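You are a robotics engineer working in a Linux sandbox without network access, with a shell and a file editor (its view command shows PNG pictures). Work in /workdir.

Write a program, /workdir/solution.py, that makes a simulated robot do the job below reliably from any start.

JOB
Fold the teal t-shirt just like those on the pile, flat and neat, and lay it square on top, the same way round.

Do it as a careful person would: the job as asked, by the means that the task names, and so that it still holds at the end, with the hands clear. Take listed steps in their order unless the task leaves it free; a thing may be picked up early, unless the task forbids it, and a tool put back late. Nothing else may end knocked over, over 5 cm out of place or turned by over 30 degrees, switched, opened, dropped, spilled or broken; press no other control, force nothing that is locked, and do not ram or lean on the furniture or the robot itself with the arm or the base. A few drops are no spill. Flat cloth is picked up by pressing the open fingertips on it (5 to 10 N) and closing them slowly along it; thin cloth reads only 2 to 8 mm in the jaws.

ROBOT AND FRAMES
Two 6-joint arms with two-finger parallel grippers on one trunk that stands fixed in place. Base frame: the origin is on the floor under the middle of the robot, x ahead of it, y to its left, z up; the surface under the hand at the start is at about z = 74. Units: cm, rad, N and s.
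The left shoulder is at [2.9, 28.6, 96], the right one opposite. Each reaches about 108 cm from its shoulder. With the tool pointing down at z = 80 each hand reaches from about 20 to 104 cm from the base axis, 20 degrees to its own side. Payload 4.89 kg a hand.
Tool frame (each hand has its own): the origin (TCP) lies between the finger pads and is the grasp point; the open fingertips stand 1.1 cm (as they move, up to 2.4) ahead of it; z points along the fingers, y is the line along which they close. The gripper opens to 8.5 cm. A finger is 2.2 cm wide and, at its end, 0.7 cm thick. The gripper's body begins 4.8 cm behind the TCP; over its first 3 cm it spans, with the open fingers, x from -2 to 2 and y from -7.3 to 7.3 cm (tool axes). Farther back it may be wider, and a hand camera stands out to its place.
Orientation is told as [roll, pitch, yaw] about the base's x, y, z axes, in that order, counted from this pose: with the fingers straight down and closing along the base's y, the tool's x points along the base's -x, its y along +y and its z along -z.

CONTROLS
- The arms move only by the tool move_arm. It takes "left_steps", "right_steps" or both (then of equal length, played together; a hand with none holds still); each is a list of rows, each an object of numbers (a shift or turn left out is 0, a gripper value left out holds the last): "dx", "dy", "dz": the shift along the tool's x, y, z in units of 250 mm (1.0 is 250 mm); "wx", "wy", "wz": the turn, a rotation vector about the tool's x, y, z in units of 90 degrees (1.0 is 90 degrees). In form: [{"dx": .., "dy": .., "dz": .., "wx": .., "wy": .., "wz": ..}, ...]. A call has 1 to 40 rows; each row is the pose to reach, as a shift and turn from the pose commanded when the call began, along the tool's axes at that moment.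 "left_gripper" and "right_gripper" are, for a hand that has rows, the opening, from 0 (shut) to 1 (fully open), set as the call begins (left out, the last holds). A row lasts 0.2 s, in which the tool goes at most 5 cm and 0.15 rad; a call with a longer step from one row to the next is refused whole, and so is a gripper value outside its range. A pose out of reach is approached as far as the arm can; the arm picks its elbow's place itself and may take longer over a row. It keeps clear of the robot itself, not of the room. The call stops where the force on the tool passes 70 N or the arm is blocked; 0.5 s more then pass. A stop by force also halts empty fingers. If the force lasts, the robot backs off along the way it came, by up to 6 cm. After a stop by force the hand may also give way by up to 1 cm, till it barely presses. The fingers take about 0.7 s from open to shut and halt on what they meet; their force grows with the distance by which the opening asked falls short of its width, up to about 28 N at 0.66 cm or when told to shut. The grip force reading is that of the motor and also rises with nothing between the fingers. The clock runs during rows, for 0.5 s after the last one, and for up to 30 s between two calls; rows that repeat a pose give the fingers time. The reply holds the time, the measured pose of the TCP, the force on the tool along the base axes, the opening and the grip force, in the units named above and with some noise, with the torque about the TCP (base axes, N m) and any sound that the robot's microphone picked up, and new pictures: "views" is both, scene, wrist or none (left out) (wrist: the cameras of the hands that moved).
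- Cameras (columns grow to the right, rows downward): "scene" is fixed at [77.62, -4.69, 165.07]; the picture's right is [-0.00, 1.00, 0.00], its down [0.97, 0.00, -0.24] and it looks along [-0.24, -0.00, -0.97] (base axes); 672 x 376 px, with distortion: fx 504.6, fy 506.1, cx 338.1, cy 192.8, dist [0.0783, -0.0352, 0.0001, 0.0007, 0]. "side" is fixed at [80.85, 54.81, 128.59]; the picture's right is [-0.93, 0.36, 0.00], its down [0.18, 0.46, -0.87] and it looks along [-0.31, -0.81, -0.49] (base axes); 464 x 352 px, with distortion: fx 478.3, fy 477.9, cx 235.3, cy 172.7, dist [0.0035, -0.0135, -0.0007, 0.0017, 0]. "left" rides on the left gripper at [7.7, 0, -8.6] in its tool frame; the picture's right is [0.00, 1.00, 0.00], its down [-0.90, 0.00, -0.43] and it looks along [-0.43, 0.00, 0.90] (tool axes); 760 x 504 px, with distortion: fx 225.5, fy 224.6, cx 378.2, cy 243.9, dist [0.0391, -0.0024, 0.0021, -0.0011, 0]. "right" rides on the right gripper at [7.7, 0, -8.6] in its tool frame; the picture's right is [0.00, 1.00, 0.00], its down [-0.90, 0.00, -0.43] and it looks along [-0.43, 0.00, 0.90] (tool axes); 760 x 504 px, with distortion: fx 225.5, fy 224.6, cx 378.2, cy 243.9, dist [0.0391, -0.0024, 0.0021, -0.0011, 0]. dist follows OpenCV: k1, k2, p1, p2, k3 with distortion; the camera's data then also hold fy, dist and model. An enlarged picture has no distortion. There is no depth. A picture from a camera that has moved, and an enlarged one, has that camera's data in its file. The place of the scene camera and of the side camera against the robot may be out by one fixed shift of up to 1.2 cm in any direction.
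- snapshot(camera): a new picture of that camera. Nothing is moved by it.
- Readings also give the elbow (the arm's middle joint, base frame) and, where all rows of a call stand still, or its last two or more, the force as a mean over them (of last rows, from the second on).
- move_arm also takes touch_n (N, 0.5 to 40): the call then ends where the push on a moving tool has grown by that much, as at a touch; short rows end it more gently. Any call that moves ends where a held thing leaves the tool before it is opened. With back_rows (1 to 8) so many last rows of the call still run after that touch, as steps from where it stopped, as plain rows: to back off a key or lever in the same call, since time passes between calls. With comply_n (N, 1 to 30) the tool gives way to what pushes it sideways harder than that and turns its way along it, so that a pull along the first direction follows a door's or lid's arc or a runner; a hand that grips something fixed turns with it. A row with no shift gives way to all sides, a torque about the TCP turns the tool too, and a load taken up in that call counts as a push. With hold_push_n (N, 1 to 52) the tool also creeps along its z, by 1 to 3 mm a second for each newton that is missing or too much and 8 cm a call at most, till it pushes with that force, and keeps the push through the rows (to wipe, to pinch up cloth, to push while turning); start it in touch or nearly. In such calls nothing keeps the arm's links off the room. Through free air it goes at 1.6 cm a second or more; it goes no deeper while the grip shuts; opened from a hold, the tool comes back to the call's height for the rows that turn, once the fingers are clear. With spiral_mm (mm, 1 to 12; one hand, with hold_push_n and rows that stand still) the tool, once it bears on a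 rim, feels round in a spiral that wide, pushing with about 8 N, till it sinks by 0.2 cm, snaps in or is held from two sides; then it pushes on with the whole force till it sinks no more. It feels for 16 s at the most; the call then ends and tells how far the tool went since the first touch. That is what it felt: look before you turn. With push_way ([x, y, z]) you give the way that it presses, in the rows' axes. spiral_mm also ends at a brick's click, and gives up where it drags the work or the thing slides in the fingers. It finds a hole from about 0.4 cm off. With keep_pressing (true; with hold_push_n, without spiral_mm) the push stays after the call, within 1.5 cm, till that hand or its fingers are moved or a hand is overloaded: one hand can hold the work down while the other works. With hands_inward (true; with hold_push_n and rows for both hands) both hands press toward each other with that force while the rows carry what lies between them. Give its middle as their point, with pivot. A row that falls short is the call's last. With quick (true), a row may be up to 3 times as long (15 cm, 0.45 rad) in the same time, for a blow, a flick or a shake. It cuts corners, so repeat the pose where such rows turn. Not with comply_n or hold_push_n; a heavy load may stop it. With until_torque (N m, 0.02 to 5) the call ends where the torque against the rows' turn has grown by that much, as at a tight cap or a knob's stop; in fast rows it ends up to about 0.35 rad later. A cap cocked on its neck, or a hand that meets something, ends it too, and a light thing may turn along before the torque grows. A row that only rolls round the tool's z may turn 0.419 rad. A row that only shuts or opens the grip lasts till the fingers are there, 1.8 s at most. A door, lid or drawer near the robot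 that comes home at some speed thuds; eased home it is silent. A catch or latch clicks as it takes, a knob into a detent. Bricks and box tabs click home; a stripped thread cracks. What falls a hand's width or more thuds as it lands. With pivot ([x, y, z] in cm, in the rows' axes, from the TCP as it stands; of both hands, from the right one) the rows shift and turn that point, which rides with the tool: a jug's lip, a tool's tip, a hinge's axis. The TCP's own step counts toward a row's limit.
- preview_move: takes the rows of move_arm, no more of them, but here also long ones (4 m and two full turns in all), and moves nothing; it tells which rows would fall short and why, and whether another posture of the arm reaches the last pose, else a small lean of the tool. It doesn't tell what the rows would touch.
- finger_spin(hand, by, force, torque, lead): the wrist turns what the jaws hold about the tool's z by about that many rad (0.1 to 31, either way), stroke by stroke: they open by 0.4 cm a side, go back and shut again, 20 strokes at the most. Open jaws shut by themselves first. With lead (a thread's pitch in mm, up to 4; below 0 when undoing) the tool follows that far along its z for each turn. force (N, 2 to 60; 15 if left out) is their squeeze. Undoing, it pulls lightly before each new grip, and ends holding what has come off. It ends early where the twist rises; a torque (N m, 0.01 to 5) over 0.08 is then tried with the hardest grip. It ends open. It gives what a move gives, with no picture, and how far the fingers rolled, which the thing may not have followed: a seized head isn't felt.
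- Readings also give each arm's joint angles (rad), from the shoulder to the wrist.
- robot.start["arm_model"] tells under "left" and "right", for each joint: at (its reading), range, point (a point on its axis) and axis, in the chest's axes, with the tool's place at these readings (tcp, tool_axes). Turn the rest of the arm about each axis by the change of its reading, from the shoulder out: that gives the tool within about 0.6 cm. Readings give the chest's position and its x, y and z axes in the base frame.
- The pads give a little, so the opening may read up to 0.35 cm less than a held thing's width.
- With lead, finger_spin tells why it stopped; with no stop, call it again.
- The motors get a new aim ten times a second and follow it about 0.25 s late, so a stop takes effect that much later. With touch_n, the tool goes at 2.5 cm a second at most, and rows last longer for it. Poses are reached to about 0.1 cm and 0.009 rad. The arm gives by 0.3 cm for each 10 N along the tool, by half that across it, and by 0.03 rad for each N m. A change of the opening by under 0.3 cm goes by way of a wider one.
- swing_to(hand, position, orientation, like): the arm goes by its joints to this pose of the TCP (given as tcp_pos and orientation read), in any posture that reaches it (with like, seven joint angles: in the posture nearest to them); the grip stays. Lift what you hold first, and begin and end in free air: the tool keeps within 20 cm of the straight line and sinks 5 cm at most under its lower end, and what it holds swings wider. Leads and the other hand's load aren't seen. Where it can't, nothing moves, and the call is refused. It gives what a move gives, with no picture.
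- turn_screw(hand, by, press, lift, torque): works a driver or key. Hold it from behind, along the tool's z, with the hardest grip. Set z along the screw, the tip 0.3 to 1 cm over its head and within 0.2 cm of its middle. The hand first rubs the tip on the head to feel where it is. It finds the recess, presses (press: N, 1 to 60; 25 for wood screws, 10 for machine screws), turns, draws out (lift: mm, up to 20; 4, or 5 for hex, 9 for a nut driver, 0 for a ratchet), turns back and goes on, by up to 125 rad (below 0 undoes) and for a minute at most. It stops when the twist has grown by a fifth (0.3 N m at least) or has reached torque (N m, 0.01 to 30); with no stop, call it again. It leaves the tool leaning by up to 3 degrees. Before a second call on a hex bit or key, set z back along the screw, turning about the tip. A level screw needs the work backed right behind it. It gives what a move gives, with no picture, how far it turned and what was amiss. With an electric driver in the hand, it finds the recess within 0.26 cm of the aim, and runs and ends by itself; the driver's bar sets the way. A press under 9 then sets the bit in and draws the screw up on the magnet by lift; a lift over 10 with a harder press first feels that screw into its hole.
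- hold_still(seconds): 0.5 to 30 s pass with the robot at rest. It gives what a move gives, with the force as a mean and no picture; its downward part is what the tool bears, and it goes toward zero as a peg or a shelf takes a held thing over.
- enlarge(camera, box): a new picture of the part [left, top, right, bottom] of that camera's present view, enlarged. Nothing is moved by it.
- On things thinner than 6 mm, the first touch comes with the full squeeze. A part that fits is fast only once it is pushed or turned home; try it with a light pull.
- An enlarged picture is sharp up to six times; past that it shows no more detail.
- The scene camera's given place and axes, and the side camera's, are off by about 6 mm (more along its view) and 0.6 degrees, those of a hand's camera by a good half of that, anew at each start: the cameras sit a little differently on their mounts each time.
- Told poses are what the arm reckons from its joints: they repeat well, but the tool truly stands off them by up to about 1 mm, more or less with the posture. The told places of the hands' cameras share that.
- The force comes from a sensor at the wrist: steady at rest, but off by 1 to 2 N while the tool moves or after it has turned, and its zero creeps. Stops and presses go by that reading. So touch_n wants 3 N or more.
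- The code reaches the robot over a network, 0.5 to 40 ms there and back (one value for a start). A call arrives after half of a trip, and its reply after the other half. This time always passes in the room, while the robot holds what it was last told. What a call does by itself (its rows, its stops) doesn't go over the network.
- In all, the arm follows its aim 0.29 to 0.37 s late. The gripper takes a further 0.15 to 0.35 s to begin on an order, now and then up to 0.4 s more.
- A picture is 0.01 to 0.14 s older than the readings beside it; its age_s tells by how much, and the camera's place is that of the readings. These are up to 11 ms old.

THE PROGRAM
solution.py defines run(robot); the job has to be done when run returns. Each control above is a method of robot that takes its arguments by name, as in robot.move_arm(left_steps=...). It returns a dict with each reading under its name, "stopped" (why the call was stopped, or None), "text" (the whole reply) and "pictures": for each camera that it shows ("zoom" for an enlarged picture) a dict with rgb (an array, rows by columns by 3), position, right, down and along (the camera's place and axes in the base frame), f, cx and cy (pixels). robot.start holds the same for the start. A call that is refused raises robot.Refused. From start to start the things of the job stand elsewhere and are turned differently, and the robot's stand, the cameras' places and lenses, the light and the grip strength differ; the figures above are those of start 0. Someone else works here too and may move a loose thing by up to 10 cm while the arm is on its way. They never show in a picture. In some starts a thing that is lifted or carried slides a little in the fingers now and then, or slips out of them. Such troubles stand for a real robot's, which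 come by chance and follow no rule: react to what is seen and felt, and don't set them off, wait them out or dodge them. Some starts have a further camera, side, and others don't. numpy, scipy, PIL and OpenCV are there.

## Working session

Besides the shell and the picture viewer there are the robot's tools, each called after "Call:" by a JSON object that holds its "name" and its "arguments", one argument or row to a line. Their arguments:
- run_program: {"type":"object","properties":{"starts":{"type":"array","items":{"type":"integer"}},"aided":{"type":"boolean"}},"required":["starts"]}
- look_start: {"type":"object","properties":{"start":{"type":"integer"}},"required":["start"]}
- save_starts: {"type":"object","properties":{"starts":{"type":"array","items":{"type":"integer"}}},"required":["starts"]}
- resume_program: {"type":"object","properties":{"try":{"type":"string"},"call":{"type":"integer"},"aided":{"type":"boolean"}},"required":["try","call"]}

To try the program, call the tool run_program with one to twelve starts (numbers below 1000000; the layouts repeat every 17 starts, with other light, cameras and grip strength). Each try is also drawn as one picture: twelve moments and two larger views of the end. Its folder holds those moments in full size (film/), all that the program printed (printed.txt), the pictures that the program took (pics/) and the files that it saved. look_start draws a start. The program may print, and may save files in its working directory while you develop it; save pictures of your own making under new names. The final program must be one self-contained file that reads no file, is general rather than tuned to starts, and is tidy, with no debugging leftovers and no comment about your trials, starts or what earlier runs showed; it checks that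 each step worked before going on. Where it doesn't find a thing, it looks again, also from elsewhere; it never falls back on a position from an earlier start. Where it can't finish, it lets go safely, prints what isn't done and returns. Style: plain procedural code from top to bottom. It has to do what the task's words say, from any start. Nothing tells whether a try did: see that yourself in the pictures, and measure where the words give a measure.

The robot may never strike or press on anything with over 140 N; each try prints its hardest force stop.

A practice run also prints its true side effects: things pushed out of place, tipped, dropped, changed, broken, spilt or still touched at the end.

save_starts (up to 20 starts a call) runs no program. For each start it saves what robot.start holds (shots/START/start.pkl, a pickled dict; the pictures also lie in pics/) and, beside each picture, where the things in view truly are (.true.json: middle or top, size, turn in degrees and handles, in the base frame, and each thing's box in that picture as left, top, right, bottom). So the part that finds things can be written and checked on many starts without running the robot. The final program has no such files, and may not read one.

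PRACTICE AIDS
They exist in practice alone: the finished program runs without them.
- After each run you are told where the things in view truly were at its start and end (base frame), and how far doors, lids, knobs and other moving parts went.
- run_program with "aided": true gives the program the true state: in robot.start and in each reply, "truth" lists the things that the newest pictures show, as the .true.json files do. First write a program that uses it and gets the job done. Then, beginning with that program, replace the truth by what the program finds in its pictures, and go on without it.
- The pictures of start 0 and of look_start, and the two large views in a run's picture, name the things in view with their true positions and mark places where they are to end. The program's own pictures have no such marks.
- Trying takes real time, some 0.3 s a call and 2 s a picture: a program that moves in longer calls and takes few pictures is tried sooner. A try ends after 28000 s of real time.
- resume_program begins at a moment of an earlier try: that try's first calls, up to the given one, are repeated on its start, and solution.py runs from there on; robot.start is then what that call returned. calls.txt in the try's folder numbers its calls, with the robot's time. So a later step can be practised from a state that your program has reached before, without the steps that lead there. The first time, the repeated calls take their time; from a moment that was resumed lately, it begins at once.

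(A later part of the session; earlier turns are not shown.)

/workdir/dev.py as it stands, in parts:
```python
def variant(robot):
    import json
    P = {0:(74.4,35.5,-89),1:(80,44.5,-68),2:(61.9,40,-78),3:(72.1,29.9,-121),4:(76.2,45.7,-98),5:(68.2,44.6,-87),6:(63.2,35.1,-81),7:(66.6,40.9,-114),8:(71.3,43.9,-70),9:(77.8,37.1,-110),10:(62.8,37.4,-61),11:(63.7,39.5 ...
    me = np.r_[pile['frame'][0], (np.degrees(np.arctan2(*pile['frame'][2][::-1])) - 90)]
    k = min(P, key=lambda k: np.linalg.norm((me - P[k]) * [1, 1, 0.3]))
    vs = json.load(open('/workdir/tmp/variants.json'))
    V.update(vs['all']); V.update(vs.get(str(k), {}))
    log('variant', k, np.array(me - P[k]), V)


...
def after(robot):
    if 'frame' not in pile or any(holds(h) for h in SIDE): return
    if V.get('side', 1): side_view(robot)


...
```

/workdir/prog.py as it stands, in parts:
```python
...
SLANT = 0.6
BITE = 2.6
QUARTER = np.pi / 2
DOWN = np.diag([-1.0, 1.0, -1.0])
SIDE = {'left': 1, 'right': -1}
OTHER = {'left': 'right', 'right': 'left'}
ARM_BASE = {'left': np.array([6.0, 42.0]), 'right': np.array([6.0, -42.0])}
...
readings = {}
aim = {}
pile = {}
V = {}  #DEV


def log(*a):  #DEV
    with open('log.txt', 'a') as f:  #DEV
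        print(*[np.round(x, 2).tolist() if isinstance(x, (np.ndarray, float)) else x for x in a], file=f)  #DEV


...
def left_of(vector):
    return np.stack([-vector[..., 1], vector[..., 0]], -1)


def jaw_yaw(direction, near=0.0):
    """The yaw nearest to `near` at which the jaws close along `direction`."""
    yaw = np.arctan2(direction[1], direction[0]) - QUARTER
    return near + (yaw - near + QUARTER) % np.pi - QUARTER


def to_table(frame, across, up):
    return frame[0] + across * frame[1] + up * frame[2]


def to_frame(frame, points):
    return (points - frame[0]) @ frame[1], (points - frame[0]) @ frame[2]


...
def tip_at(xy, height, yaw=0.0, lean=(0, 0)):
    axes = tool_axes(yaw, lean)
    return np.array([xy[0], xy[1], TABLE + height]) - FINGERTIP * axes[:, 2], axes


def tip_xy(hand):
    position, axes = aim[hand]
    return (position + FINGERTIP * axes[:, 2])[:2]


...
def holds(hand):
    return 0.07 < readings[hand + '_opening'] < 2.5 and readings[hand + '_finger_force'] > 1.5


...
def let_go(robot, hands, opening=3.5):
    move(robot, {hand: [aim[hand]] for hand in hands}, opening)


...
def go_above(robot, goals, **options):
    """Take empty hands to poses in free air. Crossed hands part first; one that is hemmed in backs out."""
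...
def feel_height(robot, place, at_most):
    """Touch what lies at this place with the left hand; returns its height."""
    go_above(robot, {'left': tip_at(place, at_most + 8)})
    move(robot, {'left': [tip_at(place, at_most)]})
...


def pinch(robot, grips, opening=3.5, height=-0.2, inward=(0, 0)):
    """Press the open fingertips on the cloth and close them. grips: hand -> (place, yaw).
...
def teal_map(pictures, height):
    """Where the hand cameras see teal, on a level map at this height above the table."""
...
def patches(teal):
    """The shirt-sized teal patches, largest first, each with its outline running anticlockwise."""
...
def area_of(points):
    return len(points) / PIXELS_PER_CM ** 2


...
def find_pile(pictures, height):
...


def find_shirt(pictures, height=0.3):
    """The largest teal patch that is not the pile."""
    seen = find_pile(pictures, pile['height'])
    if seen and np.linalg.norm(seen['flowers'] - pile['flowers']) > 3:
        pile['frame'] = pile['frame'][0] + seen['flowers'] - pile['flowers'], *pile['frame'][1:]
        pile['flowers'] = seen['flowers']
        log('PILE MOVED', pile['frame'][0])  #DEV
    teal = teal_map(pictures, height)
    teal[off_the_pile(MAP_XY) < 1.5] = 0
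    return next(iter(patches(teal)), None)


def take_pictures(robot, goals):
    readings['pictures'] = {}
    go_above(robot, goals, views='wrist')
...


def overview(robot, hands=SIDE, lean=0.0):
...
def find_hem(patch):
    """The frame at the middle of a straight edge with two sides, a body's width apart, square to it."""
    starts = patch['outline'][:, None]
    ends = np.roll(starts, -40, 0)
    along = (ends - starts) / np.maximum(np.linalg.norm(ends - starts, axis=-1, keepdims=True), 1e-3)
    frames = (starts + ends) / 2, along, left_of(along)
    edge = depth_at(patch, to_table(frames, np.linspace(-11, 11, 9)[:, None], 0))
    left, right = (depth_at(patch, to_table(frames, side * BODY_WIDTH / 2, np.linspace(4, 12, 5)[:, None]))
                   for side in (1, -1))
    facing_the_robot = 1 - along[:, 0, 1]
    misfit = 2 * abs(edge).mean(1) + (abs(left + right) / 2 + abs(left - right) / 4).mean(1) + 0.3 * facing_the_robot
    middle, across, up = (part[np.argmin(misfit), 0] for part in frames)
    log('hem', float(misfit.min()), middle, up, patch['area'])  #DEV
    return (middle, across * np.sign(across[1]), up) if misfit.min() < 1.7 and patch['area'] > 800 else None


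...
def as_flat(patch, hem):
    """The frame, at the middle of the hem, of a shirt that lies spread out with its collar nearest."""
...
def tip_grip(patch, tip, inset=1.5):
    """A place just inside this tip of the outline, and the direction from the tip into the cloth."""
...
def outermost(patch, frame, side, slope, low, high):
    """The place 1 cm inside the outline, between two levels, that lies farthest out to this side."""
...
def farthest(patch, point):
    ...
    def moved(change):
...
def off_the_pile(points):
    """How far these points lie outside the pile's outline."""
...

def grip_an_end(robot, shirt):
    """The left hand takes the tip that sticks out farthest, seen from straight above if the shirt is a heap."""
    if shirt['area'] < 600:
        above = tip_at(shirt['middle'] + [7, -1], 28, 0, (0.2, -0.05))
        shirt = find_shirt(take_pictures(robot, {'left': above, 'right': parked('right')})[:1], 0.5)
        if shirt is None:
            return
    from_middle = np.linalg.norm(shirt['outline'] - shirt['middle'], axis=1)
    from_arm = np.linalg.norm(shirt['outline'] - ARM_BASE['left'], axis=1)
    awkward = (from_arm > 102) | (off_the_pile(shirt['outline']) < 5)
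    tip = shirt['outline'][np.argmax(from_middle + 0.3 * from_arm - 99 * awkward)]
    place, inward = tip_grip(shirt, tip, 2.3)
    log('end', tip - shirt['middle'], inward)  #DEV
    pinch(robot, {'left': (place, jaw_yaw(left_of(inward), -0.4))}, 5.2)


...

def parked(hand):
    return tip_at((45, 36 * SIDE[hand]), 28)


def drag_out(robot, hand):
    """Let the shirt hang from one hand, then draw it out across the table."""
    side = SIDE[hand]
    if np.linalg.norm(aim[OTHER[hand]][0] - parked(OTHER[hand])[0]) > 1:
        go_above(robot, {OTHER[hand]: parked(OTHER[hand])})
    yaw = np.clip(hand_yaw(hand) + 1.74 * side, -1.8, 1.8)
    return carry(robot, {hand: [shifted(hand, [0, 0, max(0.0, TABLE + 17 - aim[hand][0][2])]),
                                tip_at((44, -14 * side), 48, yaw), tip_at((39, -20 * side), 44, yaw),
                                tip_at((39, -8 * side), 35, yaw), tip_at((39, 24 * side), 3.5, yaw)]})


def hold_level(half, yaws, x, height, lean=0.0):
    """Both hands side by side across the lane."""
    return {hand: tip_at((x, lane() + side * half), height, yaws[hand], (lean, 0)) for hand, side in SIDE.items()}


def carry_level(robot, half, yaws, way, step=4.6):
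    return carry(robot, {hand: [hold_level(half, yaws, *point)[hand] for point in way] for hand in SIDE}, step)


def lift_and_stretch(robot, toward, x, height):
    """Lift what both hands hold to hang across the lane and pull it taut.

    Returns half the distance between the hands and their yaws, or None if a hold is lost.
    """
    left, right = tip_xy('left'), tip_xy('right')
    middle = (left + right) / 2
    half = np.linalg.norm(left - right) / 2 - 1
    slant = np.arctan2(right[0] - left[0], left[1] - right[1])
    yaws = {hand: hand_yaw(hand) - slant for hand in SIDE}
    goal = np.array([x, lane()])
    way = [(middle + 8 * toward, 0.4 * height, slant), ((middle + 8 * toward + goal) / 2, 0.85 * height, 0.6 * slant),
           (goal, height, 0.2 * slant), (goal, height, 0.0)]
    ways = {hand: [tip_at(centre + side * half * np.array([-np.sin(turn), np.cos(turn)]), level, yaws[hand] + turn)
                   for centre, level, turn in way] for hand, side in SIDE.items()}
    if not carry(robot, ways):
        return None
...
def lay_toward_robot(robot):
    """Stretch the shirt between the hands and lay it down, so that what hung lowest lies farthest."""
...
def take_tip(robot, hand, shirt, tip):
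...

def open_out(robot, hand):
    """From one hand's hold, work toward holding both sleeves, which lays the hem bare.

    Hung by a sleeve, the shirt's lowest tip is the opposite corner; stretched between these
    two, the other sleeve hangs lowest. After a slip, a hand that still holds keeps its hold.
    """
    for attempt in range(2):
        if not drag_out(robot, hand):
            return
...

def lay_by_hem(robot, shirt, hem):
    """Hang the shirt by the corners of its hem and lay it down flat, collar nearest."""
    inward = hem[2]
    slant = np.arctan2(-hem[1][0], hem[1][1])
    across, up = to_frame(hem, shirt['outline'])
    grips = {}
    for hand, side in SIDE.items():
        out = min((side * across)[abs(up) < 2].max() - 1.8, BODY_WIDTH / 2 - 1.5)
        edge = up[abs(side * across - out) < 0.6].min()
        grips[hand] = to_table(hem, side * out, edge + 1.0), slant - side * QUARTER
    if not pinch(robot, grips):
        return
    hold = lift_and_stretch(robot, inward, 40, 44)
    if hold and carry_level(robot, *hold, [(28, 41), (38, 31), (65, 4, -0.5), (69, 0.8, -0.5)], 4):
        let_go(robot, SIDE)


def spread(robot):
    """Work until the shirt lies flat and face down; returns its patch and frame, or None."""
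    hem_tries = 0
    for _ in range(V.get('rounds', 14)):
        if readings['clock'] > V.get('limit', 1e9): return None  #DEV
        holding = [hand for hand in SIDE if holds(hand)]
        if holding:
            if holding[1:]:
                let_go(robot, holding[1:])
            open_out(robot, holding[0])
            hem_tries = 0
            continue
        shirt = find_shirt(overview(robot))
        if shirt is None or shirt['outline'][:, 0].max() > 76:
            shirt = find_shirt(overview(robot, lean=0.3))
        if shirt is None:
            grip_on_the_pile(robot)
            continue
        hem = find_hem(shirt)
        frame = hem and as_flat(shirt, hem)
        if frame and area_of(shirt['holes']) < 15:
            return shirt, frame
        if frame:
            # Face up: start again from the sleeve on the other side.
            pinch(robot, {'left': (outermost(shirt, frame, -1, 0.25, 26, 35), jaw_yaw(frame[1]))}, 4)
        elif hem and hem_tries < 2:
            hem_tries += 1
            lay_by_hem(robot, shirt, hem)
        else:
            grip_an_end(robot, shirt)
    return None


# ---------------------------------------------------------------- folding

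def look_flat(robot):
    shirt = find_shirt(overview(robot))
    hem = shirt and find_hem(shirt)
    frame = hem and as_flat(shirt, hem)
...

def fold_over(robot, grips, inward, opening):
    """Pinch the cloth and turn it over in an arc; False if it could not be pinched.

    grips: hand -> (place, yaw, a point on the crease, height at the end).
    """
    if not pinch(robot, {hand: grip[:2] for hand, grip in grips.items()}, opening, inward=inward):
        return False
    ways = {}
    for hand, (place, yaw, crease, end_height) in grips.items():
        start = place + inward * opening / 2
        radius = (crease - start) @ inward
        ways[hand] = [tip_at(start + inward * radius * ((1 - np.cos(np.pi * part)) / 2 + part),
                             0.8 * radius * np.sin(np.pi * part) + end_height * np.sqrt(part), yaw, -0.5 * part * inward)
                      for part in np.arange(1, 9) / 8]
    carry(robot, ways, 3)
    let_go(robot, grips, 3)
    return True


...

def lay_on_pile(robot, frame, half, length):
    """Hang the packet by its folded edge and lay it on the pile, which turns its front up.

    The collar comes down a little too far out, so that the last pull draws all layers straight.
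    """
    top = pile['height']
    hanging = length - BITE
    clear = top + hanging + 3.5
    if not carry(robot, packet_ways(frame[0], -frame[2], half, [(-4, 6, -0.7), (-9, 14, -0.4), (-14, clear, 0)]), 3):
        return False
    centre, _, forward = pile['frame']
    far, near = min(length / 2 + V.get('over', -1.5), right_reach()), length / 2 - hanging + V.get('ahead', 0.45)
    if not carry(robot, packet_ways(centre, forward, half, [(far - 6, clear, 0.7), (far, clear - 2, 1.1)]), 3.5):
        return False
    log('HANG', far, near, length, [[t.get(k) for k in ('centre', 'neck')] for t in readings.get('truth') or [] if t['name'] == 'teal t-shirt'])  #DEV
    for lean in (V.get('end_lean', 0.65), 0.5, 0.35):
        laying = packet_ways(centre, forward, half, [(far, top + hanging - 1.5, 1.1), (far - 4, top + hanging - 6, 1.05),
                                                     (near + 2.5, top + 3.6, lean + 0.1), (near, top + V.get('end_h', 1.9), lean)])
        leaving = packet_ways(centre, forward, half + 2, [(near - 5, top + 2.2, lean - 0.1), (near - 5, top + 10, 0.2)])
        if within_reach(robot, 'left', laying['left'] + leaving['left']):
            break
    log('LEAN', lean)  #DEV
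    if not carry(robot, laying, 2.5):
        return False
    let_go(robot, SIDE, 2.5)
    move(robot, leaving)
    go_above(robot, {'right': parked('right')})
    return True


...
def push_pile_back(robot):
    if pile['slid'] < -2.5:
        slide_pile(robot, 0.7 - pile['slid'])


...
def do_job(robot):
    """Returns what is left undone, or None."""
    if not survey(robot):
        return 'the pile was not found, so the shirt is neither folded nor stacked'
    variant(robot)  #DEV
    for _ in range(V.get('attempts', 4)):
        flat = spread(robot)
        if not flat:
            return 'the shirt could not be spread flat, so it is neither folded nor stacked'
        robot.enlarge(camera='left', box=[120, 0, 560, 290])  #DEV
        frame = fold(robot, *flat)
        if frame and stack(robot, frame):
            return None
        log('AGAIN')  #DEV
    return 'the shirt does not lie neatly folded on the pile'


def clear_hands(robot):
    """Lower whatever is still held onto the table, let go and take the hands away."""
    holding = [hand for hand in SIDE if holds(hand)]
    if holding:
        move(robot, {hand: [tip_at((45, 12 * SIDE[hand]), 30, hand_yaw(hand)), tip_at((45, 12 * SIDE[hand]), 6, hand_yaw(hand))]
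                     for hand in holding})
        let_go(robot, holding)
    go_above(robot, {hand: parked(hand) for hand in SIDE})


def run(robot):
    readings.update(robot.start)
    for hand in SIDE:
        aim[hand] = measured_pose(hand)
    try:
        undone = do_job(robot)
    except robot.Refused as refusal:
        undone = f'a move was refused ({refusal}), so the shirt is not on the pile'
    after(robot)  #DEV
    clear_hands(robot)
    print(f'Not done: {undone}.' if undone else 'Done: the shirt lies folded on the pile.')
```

```bash
cd /workdir && python3 - <<'EOF'
s=open('prog.py').read()
def rep(a,b):
    global s
    assert s.count(a)==1,(s.count(a),a)
    s=s.replace(a,b)
# following a moved pile only while the shirt lies apart from it
rep('''    seen = find_pile(pictures, pile['height'])
    if seen and np.linalg.norm(seen['flowers'] - pile['flowers']) > 3:
        pile['frame'] = pile['frame'][0] + seen['flowers'] - pile['flowers'], *pile['frame'][1:]
        pile['flowers'] = seen['flowers']
        log('PILE MOVED', pile['frame'][0])  #DEV
    teal = teal_map(pictures, height)
''','''    teal = teal_map(pictures, height)
    seen = find_pile(pictures, pile['height'])
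    if seen and len(patches(teal)) > 1 and np.linalg.norm(seen['flowers'] - pile['flowers']) > 3:
        pile['frame'] = pile['frame'][0] + seen['flowers'] - pile['flowers'], *pile['frame'][1:]
        pile['flowers'] = seen['flowers']
        log('PILE MOVED', pile['frame'][0])  #DEV
''')
rep('''    """The largest teal patch that is not the pile."""''','''    """The largest teal patch that is not the pile, whose place is followed if it has been moved."""''')
old=s[s.index('def grip_an_end'):s.index('def drag_out')]
new='''def parked(hand):
    return tip_at((45, 36 * SIDE[hand]), 28)


def park(robot, hand):
    if np.linalg.norm(aim[hand][0] - parked(hand)[0]) > 1:
        go_above(robot, {hand: parked(hand)})


def grip_an_end(robot, shirt):
    """The left hand takes the tip that sticks out farthest, seen from straight above if the shirt is a heap."""
    if shirt['area'] < 600:
        above = tip_at(shirt['middle'] + [7, -1], 28, 0, (0.2, -0.05))
        shirt = find_shirt(take_pictures(robot, {'left': above, 'right': parked('right')})[:1], 0.5)
        if shirt is None:
            return False
    park(robot, 'right')
    from_middle = np.linalg.norm(shirt['outline'] - shirt['middle'], axis=1)
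    from_arm = np.linalg.norm(shirt['outline'] - ARM_BASE['left'], axis=1)
    awkward = (from_arm > 102) | (off_the_pile(shirt['outline']) < 5)
    for place in missed:
        awkward |= np.linalg.norm(shirt['outline'] - place, axis=1) < 4
    if awkward.all():
        return False
    tip = shirt['outline'][np.argmax(from_middle + 0.3 * from_arm - 99 * awkward)]
    place, inward = tip_grip(shirt, tip, 2.3)
    log('end', tip - shirt['middle'], inward)  #DEV
    if pinch(robot, {'left': (place, jaw_yaw(left_of(inward), -0.4))}, 5.2):
        missed.clear()
        return True
    missed.append(tip)
    return False


def grip_on_the_pile(robot, near):
    """The left hand takes the shirt if it can feel it lying on the pile, as near as may be to this point."""
    across, up = to_frame(pile['frame'], near)
    place = to_table(pile['frame'], np.clip(across, -6, 6), np.clip(up, -8, 8))
    park(robot, 'right')
    top = feel_height(robot, place, pile['height'] + 9)
    if top > pile['height'] + 0.5:
        pinch(robot, {'left': (place, 0.0)}, 5.2, top - 0.4)


'''
rep(old,new)
rep('''    if np.linalg.norm(aim[OTHER[hand]][0] - parked(OTHER[hand])[0]) > 1:
        go_above(robot, {OTHER[hand]: parked(OTHER[hand])})
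''','''    park(robot, OTHER[hand])
''')
rep('''    go_above(robot, {'right': parked('right')})
    return True''','''    park(robot, 'right')
    return True''')
old=s[s.index('def open_out'):s.index('def lay_by_hem')]
new='''def take_both_ends(robot, hand):
    """From one hand's hold, let the other take the tip that hangs lowest; returns that hand, or None."""
    for attempt in range(2):
        free = OTHER[hand]
        if not drag_out(robot, hand):
            return None
        shirt = find_shirt(take_pictures(robot, {free: tip_at((46, 14 * SIDE[free]), 32)}))
        if shirt is None:
            return None
        tip = farthest(shirt, tip_xy(hand))
        log('tail', float(np.linalg.norm(tip - tip_xy(hand))))  #DEV
        if not take_tip(robot, free, shirt, tip):
            return None
        if attempt or np.linalg.norm(tip - tip_xy(hand)) > 38:
            return free
        let_go(robot, [hand])
        hand = free


def open_out(robot, free):
    """Work from any two tips toward holding both sleeves, which lays the hem bare.

    The hands take turns at changing to the tip that hung lowest on their side. A long and deep
    drape is one along the diagonal: its lowest tip is a sleeve, due to the hand nearer to it.
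    """
    for _ in range(5):
        if not lay_toward_robot(robot):
            return
        left, right = tip_xy('left'), tip_xy('right')
        let_go(robot, [free])
        shirt = find_shirt(take_pictures(robot, {free: tip_at((52, 6 * SIDE[free]), 40)}))
        if shirt is None or find_hem(shirt):
            let_go(robot, SIDE)
            return
        depth, aside = shirt['outline'][np.argmax(shirt['outline'][:, 0])] - (left + right) / 2
        log('drape', free, float(left[1] - right[1] + depth), float(aside))  #DEV
        if left[1] - right[1] + depth > 65.5 and aside * SIDE[free] < -3:
            if not take_tip(robot, free, shirt, farthest(shirt, tip_xy(OTHER[free]))):
                return
            free = OTHER[free]
            let_go(robot, [free])
        if not take_tip(robot, free, shirt, shirt['outline'][np.argmax(shirt['outline'] @ [1, 0.35 * SIDE[free]])]):
            return
        free = OTHER[free]


'''
rep(old,new)
old=s[s.index('def spread'):s.index('# ---------------------------------------------------------------- folding')]
new='''def spread(robot):
    """Work until the shirt lies flat and face down; returns its patch and frame, or None."""
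    hem_tries = 0
    for _ in range(20):
        if readings['clock'] > V.get('limit', TIME_LIMIT):
            break
        holding = [hand for hand in SIDE if holds(hand)]
        if holding:
            if holding[1:]:
                let_go(robot, holding[1:])
            second = take_both_ends(robot, holding[0])
            if second:
                open_out(robot, second)
            hem_tries = 0
            continue
        shirt = find_shirt(overview(robot))
        if shirt is None or shirt['outline'][:, 0].max() > 76:
            shirt = find_shirt(overview(robot, lean=0.3))
        if shirt is None:
            grip_on_the_pile(robot, pile['frame'][0] + 3 * pile['frame'][2])
            continue
        hem = find_hem(shirt)
        frame = hem and as_flat(shirt, hem)
        if frame and area_of(shirt['holes']) < 15:
            return shirt, frame
        if frame:
            # Face up: start again from the sleeve on the other side.
            park(robot, 'right')
            pinch(robot, {'left': (outermost(shirt, frame, -1, 0.25, 26, 35), jaw_yaw(frame[1]))}, 4)
        elif hem and hem_tries < 2:
            hem_tries += 1
            lay_by_hem(robot, shirt, hem)
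        elif not grip_an_end(robot, shirt) and off_the_pile(shirt['outline']).min() < 2.5:
            grip_on_the_pile(robot, shirt['middle'])
    return None


'''
rep(old,new)
rep('''BITE = 2.6
''','''BITE = 2.6
TIME_LIMIT = 1200
''')
rep('''pile = {}
''','''pile = {}
missed = []
''')
rep('''+ 0.3 * facing_the_robot''','''+ 0.5 * facing_the_robot''')
rep('''misfit.min() < 1.7 and''','''misfit.min() < 1.8 and''')
rep('''    if pile['slid'] < -2.5:''','''    if pile.get('slid', 0) < -2.5:''')
rep('''    after(robot)  #DEV
    clear_hands(robot)
''','''    after(robot)  #DEV
    clear_hands(robot)
    if undone and pile.get('slid', 0) < -2.5:
        push_pile_back(robot)
        park(robot, 'left')
''')
open('prog.py','w').write(s)
EOF
grep -n "def survey" -A18 prog.py | head -24; sed -n 1,60p fake2.py | cut -c1-170
```

```text
413:def survey(robot):
414-    """Find the pile, looking from other angles if need be, then feel its height and measure it."""
415-    for lean in (0.3, 0.0, 0.5):
416-        pictures = overview(robot, lean=lean)
417-        for height in (4.0, 8.0):
418-            pile.update(find_pile(pictures, height) or {}, slid=0.0)
419-            if 'frame' not in pile:
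420-                continue
421-            touched = pile['frame'][0]
422-            pile['height'] = feel_height(robot, touched, height + 2.5)
423-            if measure_pile(robot) and np.linalg.norm(pile['frame'][0] - touched) < 5:
424-                return True
425-            pile.clear()
426-            break
427-    return False
428-
429-
430-def look_at_pile(robot):
431-    return take_pictures(robot, {'left': tip_at(pile['frame'][0] + [3, 0], pile['height'] + 30)})
"""Dry run with drawn pictures: scripted cloth outlines, reach model, no physics."""
import pickle, json, sys, os, numpy as np, cv2, kin
from scipy.spatial.transform import Rotation as Rot
PILES={0:(74.4,35.5,-89),1:(80,44.5,-68),2:(61.9,40,-78),3:(72.1,29.9,-121),4:(76.2,45.7,-98),5:(68.2,44.6,-87),6:(63.2,35.1,-81),7:(66.6,40.9,-114),8:(71.3,43.9,-70),9:(
half=[(0,1.1),(3,0.8),(5.2,0),(6.3,1.4),(10,3.2),(13.7,4.7),(17,6.2),(19.5,12),(18,20),(15.8,19),(15.8,42),(0,42)]
def flat(l=99,r=99,n=99,y0=0):
    P=np.array(half+[(-a,d) for a,d in half[::-1]]); return np.c_[29.5+np.minimum(P[:,1],n),y0+np.clip(P[:,0],-r,l)]
def stages(y0):
  return [[(84.7,-12.3),(84.7,-7.3),(80.5,-7),(82.5,-3),(82,3),(74,5),(68,4),(63.5,-2),(67,-5),(63,-9),(68,-10),(73,-16),(80.5,-12.5)],
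  [(38,25),(41,25),(54,-20),(50,-17),(44,-21),(36,-20),(31,-5)],
  [(33,22),(33,-21),(51,-8),(50,-11),(60,-10),(58,12),(48,19)],
  [(33,23),(33,-22),(39,-18),(56,-21),(62,9),(40,14)],
  flat(y0=y0),flat(y0=y0),flat(y0=y0),flat(9.4,y0=y0),flat(9.4,9.4,y0=y0),flat(9.4,9.4,22.9,y0=y0),[]]
class Refused(Exception): pass
class Fake:
    Refused=Refused
    def __init__(s,n,y0=0):
        s.start=pickle.load(open(f'/workdir/shots/{n}/start.pkl','rb')); s.st=dict(s.start); s.k=n
        s.q={h:np.array(s.start[h+'_joint angles'])[kin.J] for h in ('left','right')}; s.n=0; s.stage=0; s.polys=stages(y0)
    def picture(s,h):
        p=dict(s.start['pictures'][h]); p0=np.array(s.st[h+'_tcp_pos']); R=Rot.from_euler('xyz',s.st[h+'_orientation']).as_matrix()@kin.DOWN
        p.update(position=p0+R@[7.7,0,-8.6],right=R@[0,1,0],down=R@[-0.9028,0,-0.43],along=R@[-0.43,0,0.9028])
        import vis
        im=np.zeros((504,760,3),np.uint8); im[:]=(200,160,110)
        def draw(P,z,c):
            P=np.array(P,float); P=np.vstack([np.linspace(a,b,8) for a,b in zip(P,np.roll(P,-1,0))])
            uv=vis.project(dict(p,dist=np.array(p['dist'])),np.c_[P,P[:,0]*0+z]); uv=uv[np.isfinite(uv).all(1)]
            if len(uv): cv2.fillPoly(im,[(uv*16).astype(np.int32)],c,cv2.LINE_AA,4)
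        x,y,a=PILES[s.k]; a=np.radians(a+90); u=np.array([np.cos(a),np.sin(a)]); e=np.array([-u[1],u[0]]); T=lambda a,d: np.array([x,y])+a*e+(11.45-d)*u
        for z in (75,76,77,78.2): draw([T(*q) for q in [(0,1.1),(5.2,0),(9.4,3),(9.4,22.9),(-9.4,22.9),(-9.4,3),(-5.2,0)]],z,(50,150,145))
        for a,d,r in ((0,15.2,4.3),(4.6,19,2.2),(-4.6,19,2.4)): draw([T(a+r*np.cos(t),d+r*np.sin(t)) for t in np.arange(12)*np.pi/6],78.2,(240,210,220))
        P=s.polys[min(s.stage,len(s.polys)-1)]
        if len(P): draw(P,74.3 if s.stage<9 else 75.2,(50,150,145))
        p['rgb']=im; return p
    def move_arm(s,**a):
        n=0; s.n+=1; closed=False
        for h in ('left','right'):
            rows=a.get(h+'_steps')
            if not rows: continue
            assert len(rows)<=40
            p0=np.array(s.st[h+'_tcp_pos']); R0=Rot.from_euler('xyz',s.st[h+'_orientation']).as_matrix()@kin.DOWN
            pp,RR=p0,R0; worst=0
            if a.get('touch_n') and abs(rows[-1]['dz'])<0.01: rows=rows[:1]; s.stop=True
            if a.get('touch_n') and abs(rows[-1]['dz'])>=0.01: rows=[r for r in rows if p0[2]-r['dz']*25>80.55] or rows[:1]
            for r in rows:
                p=p0+R0@np.array([r['dx'],r['dy'],r['dz']])*25; R=R0@Rot.from_rotvec(np.array([r['wx'],r['wy'],r['wz']])*np.pi/2).as_matrix()
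                assert np.linalg.norm(p-pp)<5.01 and Rot.from_matrix(RR.T@R).magnitude()<0.151
                pp,RR=p,R; s.q[h],e=kin.ik(h,p,R,s.q[h]); worst=max(worst,e)
            if worst>0.2: print('call',s.n,'stage',s.stage,h,'short by %.1f'%worst,p.round(),s.q[h].round(2))
            s.st[h+'_tcp_pos']=list(p.round(2).tolist()); s.st[h+'_orientation']=list(Rot.from_matrix(R@kin.DOWN).as_euler('xyz')); n=len(rows)
            s.st[h+'_contact_force']=[0,0,7]
            if h+'_gripper' in a:
                g=a[h+'_gripper']; closed|=g==0 and s.st[h+'_opening']>1
                s.st[h+'_opening']=max(0.3,g*8.5); s.st[h+'_finger_force']=20*(g==0)
        s.stage+=closed
        s.st['clock']+=n*0.2+0.5+1.0*closed; s.st['stopped']='touch' if a.get('touch_n') else None; s.st['text']=''
        s.st['pictures']={h:s.picture(h) for h in ('left','right') if a.get(h+'_steps')} if a.get('views') else {}
        return dict(s.st)
    def preview_move(s,**a):
        assert all(len(v)<=40 for v in a.values()); return dict(text='')
```

```bash
cd /workdir && python3 - <<'EOF'
s=open('prog.py').read()
def rep(a,b):
    global s
    assert s.count(a)==1,(s.count(a),a)
    s=s.replace(a,b)
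rep('''    clear_hands(robot)
    if undone and pile.get('slid', 0) < -2.5:
        push_pile_back(robot)
        park(robot, 'left')
''','''    clear_hands(robot)
''')
rep('''    """Lower whatever is still held onto the table, let go and take the hands away."""''','''    """Lower whatever is still held onto the table, leave the pile where it was and take the hands away."""''')
rep('''    go_above(robot, {hand: parked(hand) for hand in SIDE})
''','''    go_above(robot, {hand: parked(hand) for hand in SIDE})
    push_pile_back(robot)
    park(robot, 'left')
''')
open('prog.py','w').write(s)
import json
json.dump({"all":{"attempts":3,"limit":480},
"0":{"drop":[["lay_by_hem",1,["right"],0.7]]},
"1":{"drop":[["lay_on_pile",2,["right"],0.8]]},
"2":{"drop":[["lay_by_hem",1,["left"],0.3]]},
"3":{"drop":[["lay_toward_robot",1,["left","right"],0.2]]},
"5":{"drop":[["fold_over",1,["right"],0.45]]},
"6":{"drop":[["fold_over",2,["left"],0.5]]},
"7":{"drop":[["fold_over",3,["left"],0.45]]},
"9":{"drop":[["lay_on_pile",1,["left","right"],1.0]]},
"12":{"drop":[["lay_on_pile",2,["left","right"],1.0]]},
"13":{"drop":[["lay_on_pile",3,["left"],0.5]]},
"14":{"drop":[["lay_on_pile",3,["left","right"],0.4]]},
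"15":{"drop":[["drag_out",1,["left"],0.6]]}},open('tmp/variants.json','w'))
EOF
cat prog.py dev.py > solution.py && python3 -m pyflakes solution.py; timeout 500 python3 fake2.py 10,4 2>&1 | tail -8
```

```text
call 71 stage 10 left short by 0.7 [46. 40. 90.] [-0.7  -0.22  2.59  2.44  0.95  1.34]
Not done: the shirt could not be spread flat, so it is neither folded nor stacked.
10 196 calls
Not done: the shirt could not be spread flat, so it is neither folded nor stacked.
4 195 calls
python3.13: No module named pyflakes
```

Call:
{"name": "run_program", "arguments": {
  "starts": [102,103,104,105,107,108,109,111,114,115,116,117],
  "aided": true
}}

```text
start 102: the program ran to its end; ended at 290 s after 115 calls; force stops 0; side effects: none; picture: runs/028_start102/film.png
truly, at the start (base frame, cm): teal t-shirt middle [74.3, -4.2, 76.2], its own corners (two of the hem, then the upper outer ends) [[79.4, -3.5, 74.5], [77.6, -4.4, 74.2], [70.5, 1.5, 74.1], [82.7, -12.0, 74.1]], the middle of its top edge [69.5, -8.6, 74.2], 23% lying open; folded teal t-shirt middle [74.4, 35.5, 77.1], turned -89.0 degrees; folded teal t-shirt middle [75.4, 35.8, 75.0], turned -92.0 degrees
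truly, at the end (base frame, cm): teal t-shirt middle [73.0, 35.9, 79.3], its own corners (two of the hem, then the upper outer ends) [[80.5, 42.4, 78.7], [78.2, 30.9, 79.7], [74.3, 36.1, 78.9], [78.3, 36.2, 79.6]], the middle of its top edge [85.8, 35.1, 78.3], 31% lying open; folded teal t-shirt middle [74.4, 35.5, 77.1], turned -89.0 degrees; folded teal t-shirt middle [75.4, 35.8, 75.0], turned -92.0 degrees; shirt basket middle [75.5, -49.2, 77.0], turned -93.0 degrees
Done: the shirt lies folded on the pile.

start 103: the program ran to its end; ended at 434 s after 166 calls; force stops 0; side effects: none; picture: runs/028_start103/film.png
truly, at the start (base frame, cm): teal t-shirt middle [69.3, 5.8, 76.2], its own corners (two of the hem, then the upper outer ends) [[74.4, 6.5, 74.5], [72.6, 5.6, 74.2], [65.5, 11.5, 74.1], [77.7, -2.0, 74.1]], the middle of its top edge [64.5, 1.4, 74.2], 23% lying open; folded teal t-shirt middle [80.0, 44.5, 77.1], turned -68.0 degrees; folded teal t-shirt middle [80.8, 45.3, 75.0], turned -71.0 degrees; shirt basket middle [72.2, -39.6, 77.0], turned -80.0 degrees
truly, at the end (base frame, cm): teal t-shirt middle [77.9, 43.0, 79.3], its own corners (two of the hem, then the upper outer ends) [[83.7, 51.4, 78.6], [86.2, 42.7, 78.7], [81.2, 42.4, 78.6], [81.1, 41.0, 80.2]], the middle of its top edge [89.4, 47.9, 78.3], 29% lying open; shirt basket middle [72.2, -39.6, 77.0], turned -80.0 degrees
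Done: the shirt lies folded on the pile.

start 104: the program ran to its end; ended at 304 s after 112 calls; force stops 1, the hardest at 70 N; side effects: none; picture: runs/028_start104/film.png
truly, at the start (base frame, cm): teal t-shirt middle [69.3, 0.8, 76.2], its own corners (two of the hem, then the upper outer ends) [[74.4, 1.5, 74.5], [72.6, 0.6, 74.2], [65.5, 6.5, 74.1], [77.7, -7.0, 74.1]], the middle of its top edge [64.5, -3.6, 74.2], 23% lying open; shirt basket middle [74.1, -41.8, 77.0], turned -86.0 degrees; folded teal t-shirt middle [61.9, 40.0, 77.1], turned -78.0 degrees; folded teal t-shirt middle [63.0, 41.2, 75.0], turned -81.0 degrees
truly, at the end (base frame, cm): teal t-shirt middle [58.9, 39.7, 79.2], its own corners (two of the hem, then the upper outer ends) [[66.3, 47.3, 78.6], [66.9, 38.1, 79.0], [62.8, 37.3, 79.0], [61.1, 44.8, 79.0]], the middle of its top edge [70.6, 41.3, 78.3], 30% lying open; folded teal t-shirt middle [61.9, 39.8, 77.1], turned -79.0 degrees; folded teal t-shirt middle [62.9, 41.0, 75.0], turned -82.0 degrees; shirt basket middle [74.1, -41.8, 77.0], turned -86.0 degrees
Done: the shirt lies folded on the pile.

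start 105: the program ran to its end; ended at 326 s after 127 calls; force stops 0; side effects: none; picture: runs/028_start105/film.png
truly, at the start (base frame, cm): teal t-shirt middle [69.3, -4.2, 76.2], its own corners (two of the hem, then the upper outer ends) [[74.4, -3.5, 74.5], [72.6, -4.4, 74.2], [65.5, 1.5, 74.1], [77.7, -12.0, 74.1]], the middle of its top edge [64.5, -8.6, 74.2], 23% lying open; folded teal t-shirt middle [72.1, 29.9, 77.1], turned -121.0 degrees; folded teal t-shirt middle [73.0, 30.2, 75.0], turned -124.0 degrees; shirt basket middle [77.4, -48.0, 77.0], turned -110.0 degrees
truly, at the end (base frame, cm): teal t-shirt middle [70.6, 31.4, 79.4], its own corners (two of the hem, then the upper outer ends) [[80.9, 30.8, 78.4], [72.8, 22.2, 79.9], [70.5, 26.6, 79.0], [71.8, 31.5, 78.6]], the middle of its top edge [80.0, 24.9, 78.3], 28% lying open; folded teal t-shirt middle [72.1, 29.9, 77.1], turned -121.0 degrees; folded teal t-shirt middle [73.0, 30.2, 75.0], turned -124.0 degrees
Done: the shirt lies folded on the pile.

start 107: the program ran to its end; ended at 546 s after 206 calls; force stops 0; side effects: none; picture: runs/028_start107/film.png
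truly, at the start (base frame, cm): teal t-shirt middle [69.3, 5.8, 76.2], its own corners (two of the hem, then the upper outer ends) [[74.4, 6.5, 74.5], [72.6, 5.6, 74.2], [65.5, 11.5, 74.1], [77.7, -2.0, 74.1]], the middle of its top edge [64.5, 1.4, 74.2], 23% lying open; folded teal t-shirt middle [68.2, 44.6, 77.1], turned -87.0 degrees; folded teal t-shirt middle [69.3, 45.2, 75.0], turned -89.0 degrees; shirt basket middle [69.6, -44.5, 77.0], turned -92.0 degrees
truly, at the end (base frame, cm): teal t-shirt middle [66.3, 44.4, 79.5], its own corners (two of the hem, then the upper outer ends) [[75.0, 53.7, 78.6], [72.1, 36.1, 80.0], [65.4, 40.7, 79.0], [68.0, 48.4, 79.0]], the middle of its top edge [77.7, 44.2, 78.3], 29% lying open; folded teal t-shirt middle [68.2, 44.6, 77.1], turned -87.0 degrees; folded teal t-shirt middle [69.3, 45.2, 75.0], turned -89.0 degrees; shirt basket middle [69.6, -44.5, 77.0], turned -92.0 degrees
Done: the shirt lies folded on the pile.

start 108: the program ran to its end; ended at 542 s after 199 calls; force stops 0; side effects: none; picture: runs/028_start108/film.png
truly, at the start (base frame, cm): teal t-shirt middle [69.3, 5.8, 76.2], its own corners (two of the hem, then the upper outer ends) [[74.4, 6.5, 74.5], [72.6, 5.6, 74.2], [65.5, 11.5, 74.1], [77.7, -2.0, 74.1]], the middle of its top edge [64.5, 1.4, 74.2], 23% lying open; folded teal t-shirt middle [63.2, 35.1, 77.1], turned -81.0 degrees; folded teal t-shirt middle [64.3, 36.3, 75.0], turned -83.0 degrees; shirt basket middle [74.6, -36.7, 77.0], turned -66.0 degrees
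truly, at the end (base frame, cm): teal t-shirt middle [43.2, -2.1, 74.6], its own corners (two of the hem, then the upper outer ends) [[56.8, -13.0, 74.2], [62.9, 14.1, 74.4], [35.6, 20.0, 76.2], [34.9, -20.9, 75.5]], the middle of its top edge [42.7, -3.6, 74.6], 66% lying open; folded teal t-shirt middle [63.2, 35.1, 77.1], turned -81.0 degrees; folded teal t-shirt middle [64.3, 36.3, 75.0], turned -83.0 degrees; shirt basket middle [74.6, -36.7, 77.0], turned -66.0 degrees
Not done: the shirt could not be spread flat, so it is neither folded nor stacked.

start 109: the program ran to its end; ended at 469 s after 174 calls; force stops 0; side effects: none; picture: runs/028_start109/film.png
truly, at the start (base frame, cm): teal t-shirt middle [74.3, 5.8, 76.2], its own corners (two of the hem, then the upper outer ends) [[79.4, 6.5, 74.5], [77.6, 5.6, 74.2], [70.5, 11.5, 74.1], [82.7, -2.0, 74.1]], the middle of its top edge [69.5, 1.4, 74.2], 23% lying open; shirt basket middle [74.9, -41.3, 77.0], turned -82.0 degrees; folded teal t-shirt middle [66.5, 40.9, 77.1], turned -114.0 degrees; folded teal t-shirt middle [67.5, 41.4, 75.0], turned -117.0 degrees
truly, at the end (base frame, cm): teal t-shirt middle [63.8, 41.9, 79.3], its own corners (two of the hem, then the upper outer ends) [[73.3, 44.3, 79.1], [68.5, 34.4, 78.8], [66.0, 42.0, 79.0], [65.6, 40.9, 80.1]], the middle of its top edge [74.4, 36.2, 78.3], 32% lying open; folded teal t-shirt middle [66.5, 40.9, 77.1], turned -114.0 degrees; folded teal t-shirt middle [67.5, 41.4, 75.0], turned -117.0 degrees; shirt basket middle [74.9, -41.3, 77.0], turned -82.0 degrees
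Done: the shirt lies folded on the pile.

start 111: the program ran to its end; ended at 475 s after 177 calls; force stops 0; side effects: none; picture: runs/028_start111/film.png
truly, at the start (base frame, cm): teal t-shirt middle [69.3, 5.8, 76.2], its own corners (two of the hem, then the upper outer ends) [[74.4, 6.5, 74.5], [72.6, 5.6, 74.2], [65.5, 11.5, 74.1], [77.7, -2.0, 74.1]], the middle of its top edge [64.5, 1.4, 74.2], 23% lying open; folded teal t-shirt middle [77.8, 37.1, 77.1], turned -110.0 degrees; folded teal t-shirt middle [78.7, 37.4, 75.0], turned -113.0 degrees; shirt basket middle [72.6, -37.9, 77.0], turned -70.0 degrees
truly, at the end (base frame, cm): teal t-shirt middle [75.5, 38.2, 79.4], its own corners (two of the hem, then the upper outer ends) [[85.1, 40.1, 78.6], [81.3, 32.1, 79.7], [75.5, 32.7, 79.1], [76.8, 36.9, 79.8]], the middle of its top edge [86.0, 33.3, 78.3], 29% lying open; shirt basket middle [72.6, -37.9, 77.0], turned -70.0 degrees; folded teal t-shirt middle [77.8, 37.1, 77.1], turned -110.0 degrees; folded teal t-shirt middle [78.7, 37.4, 75.0], turned -113.0 degrees
Done: the shirt lies folded on the pile.

start 114: the program ran to its end; ended at 489 s after 179 calls; force stops 1, the hardest at 70 N; side effects: none; picture: runs/028_start114/film.png
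truly, at the start (base frame, cm): teal t-shirt middle [69.3, 0.8, 76.2], its own corners (two of the hem, then the upper outer ends) [[74.4, 1.5, 74.5], [72.6, 0.6, 74.2], [65.5, 6.5, 74.1], [77.7, -7.0, 74.1]], the middle of its top edge [64.5, -3.6, 74.2], 23% lying open; folded teal t-shirt middle [70.5, 28.4, 77.1], turned -73.0 degrees; folded teal t-shirt middle [71.5, 29.5, 75.0], turned -75.0 degrees; shirt basket middle [78.5, -49.2, 77.0], turned -86.0 degrees
truly, at the end (base frame, cm): teal t-shirt middle [68.6, 27.2, 79.2], its own corners (two of the hem, then the upper outer ends) [[73.2, 35.5, 78.9], [76.7, 24.1, 79.1], [72.7, 30.4, 79.1], [74.5, 25.4, 79.4]], the middle of its top edge [80.6, 30.8, 78.3], 33% lying open; folded teal t-shirt middle [70.5, 28.4, 77.1], turned -73.0 degrees; folded teal t-shirt middle [71.5, 29.5, 75.0], turned -76.0 degrees
Done: the shirt lies folded on the pile.

start 115: the program ran to its end; ended at 390 s after 154 calls; force stops 0; side effects: none; picture: runs/028_start115/film.png
truly, at the start (base frame, cm): teal t-shirt middle [69.3, 5.8, 76.2], its own corners (two of the hem, then the upper outer ends) [[74.4, 6.5, 74.5], [72.6, 5.6, 74.2], [65.5, 11.5, 74.1], [77.7, -2.0, 74.1]], the middle of its top edge [64.5, 1.4, 74.2], 23% lying open; folded teal t-shirt middle [60.9, 33.8, 77.1], turned -105.0 degrees; folded teal t-shirt middle [61.8, 33.8, 75.0], turned -107.0 degrees; shirt basket middle [78.9, -39.3, 77.0], turned -81.0 degrees
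truly, at the end (base frame, cm): teal t-shirt middle [59.0, 34.1, 79.4], its own corners (two of the hem, then the upper outer ends) [[67.3, 39.5, 79.7], [65.9, 27.0, 79.5], [61.8, 33.9, 78.6], [58.0, 36.1, 78.7]], the middle of its top edge [70.7, 31.7, 78.3], 30% lying open; folded teal t-shirt middle [60.9, 33.8, 77.1], turned -105.0 degrees; folded teal t-shirt middle [61.8, 33.8, 75.0], turned -107.0 degrees; shirt basket middle [78.9, -39.3, 77.0], turned -81.0 degrees
Done: the shirt lies folded on the pile.

start 116: the program ran to its end; ended at 506 s after 191 calls; force stops 0; side effects: none; picture: runs/028_start116/film.png
truly, at the start (base frame, cm): teal t-shirt middle [69.3, 5.8, 76.2], its own corners (two of the hem, then the upper outer ends) [[74.4, 6.5, 74.5], [72.6, 5.6, 74.2], [65.5, 11.5, 74.1], [77.7, -2.0, 74.1]], the middle of its top edge [64.5, 1.4, 74.2], 23% lying open; folded teal t-shirt middle [57.2, 50.2, 77.1], turned -90.0 degrees; folded teal t-shirt middle [58.2, 50.5, 75.0], turned -93.0 degrees
truly, at the end (base frame, cm): teal t-shirt middle [55.9, 50.6, 79.3], its own corners (two of the hem, then the upper outer ends) [[62.1, 55.7, 79.8], [61.5, 45.8, 80.0], [58.4, 47.8, 78.6], [60.6, 52.3, 79.5]], the middle of its top edge [68.4, 50.1, 78.6], 33% lying open; folded teal t-shirt middle [57.1, 50.1, 77.1], turned -91.0 degrees; folded teal t-shirt middle [58.1, 50.3, 75.0], turned -93.0 degrees
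Done: the shirt lies folded on the pile.

start 117: the program ran to its end; ended at 609 s after 219 calls; force stops 0; side effects: none; picture: runs/028_start117/film.png
truly, at the start (base frame, cm): teal t-shirt middle [69.3, 5.8, 76.2], its own corners (two of the hem, then the upper outer ends) [[74.4, 6.5, 74.5], [72.6, 5.6, 74.2], [65.5, 11.5, 74.1], [77.7, -2.0, 74.1]], the middle of its top edge [64.5, 1.4, 74.2], 23% lying open; folded teal t-shirt middle [57.3, 48.7, 77.1], turned -100.0 degrees; folded teal t-shirt middle [58.3, 48.5, 75.0], turned -103.0 degrees; shirt basket middle [70.7, -39.8, 77.0], turned -75.0 degrees
truly, at the end (base frame, cm): teal t-shirt middle [54.1, 48.6, 79.4], its own corners (two of the hem, then the upper outer ends) [[64.8, 53.4, 78.7], [61.1, 42.2, 78.5], [55.7, 43.6, 79.1], [57.1, 48.4, 78.6]], the middle of its top edge [65.3, 46.8, 78.3], 28% lying open; folded teal t-shirt middle [57.3, 48.7, 77.1], turned -100.0 degrees; folded teal t-shirt middle [58.3, 48.5, 75.0], turned -103.0 degrees; shirt basket middle [70.7, -39.8, 77.0], turned -75.0 degrees
Done: the shirt lies folded on the pile.
```

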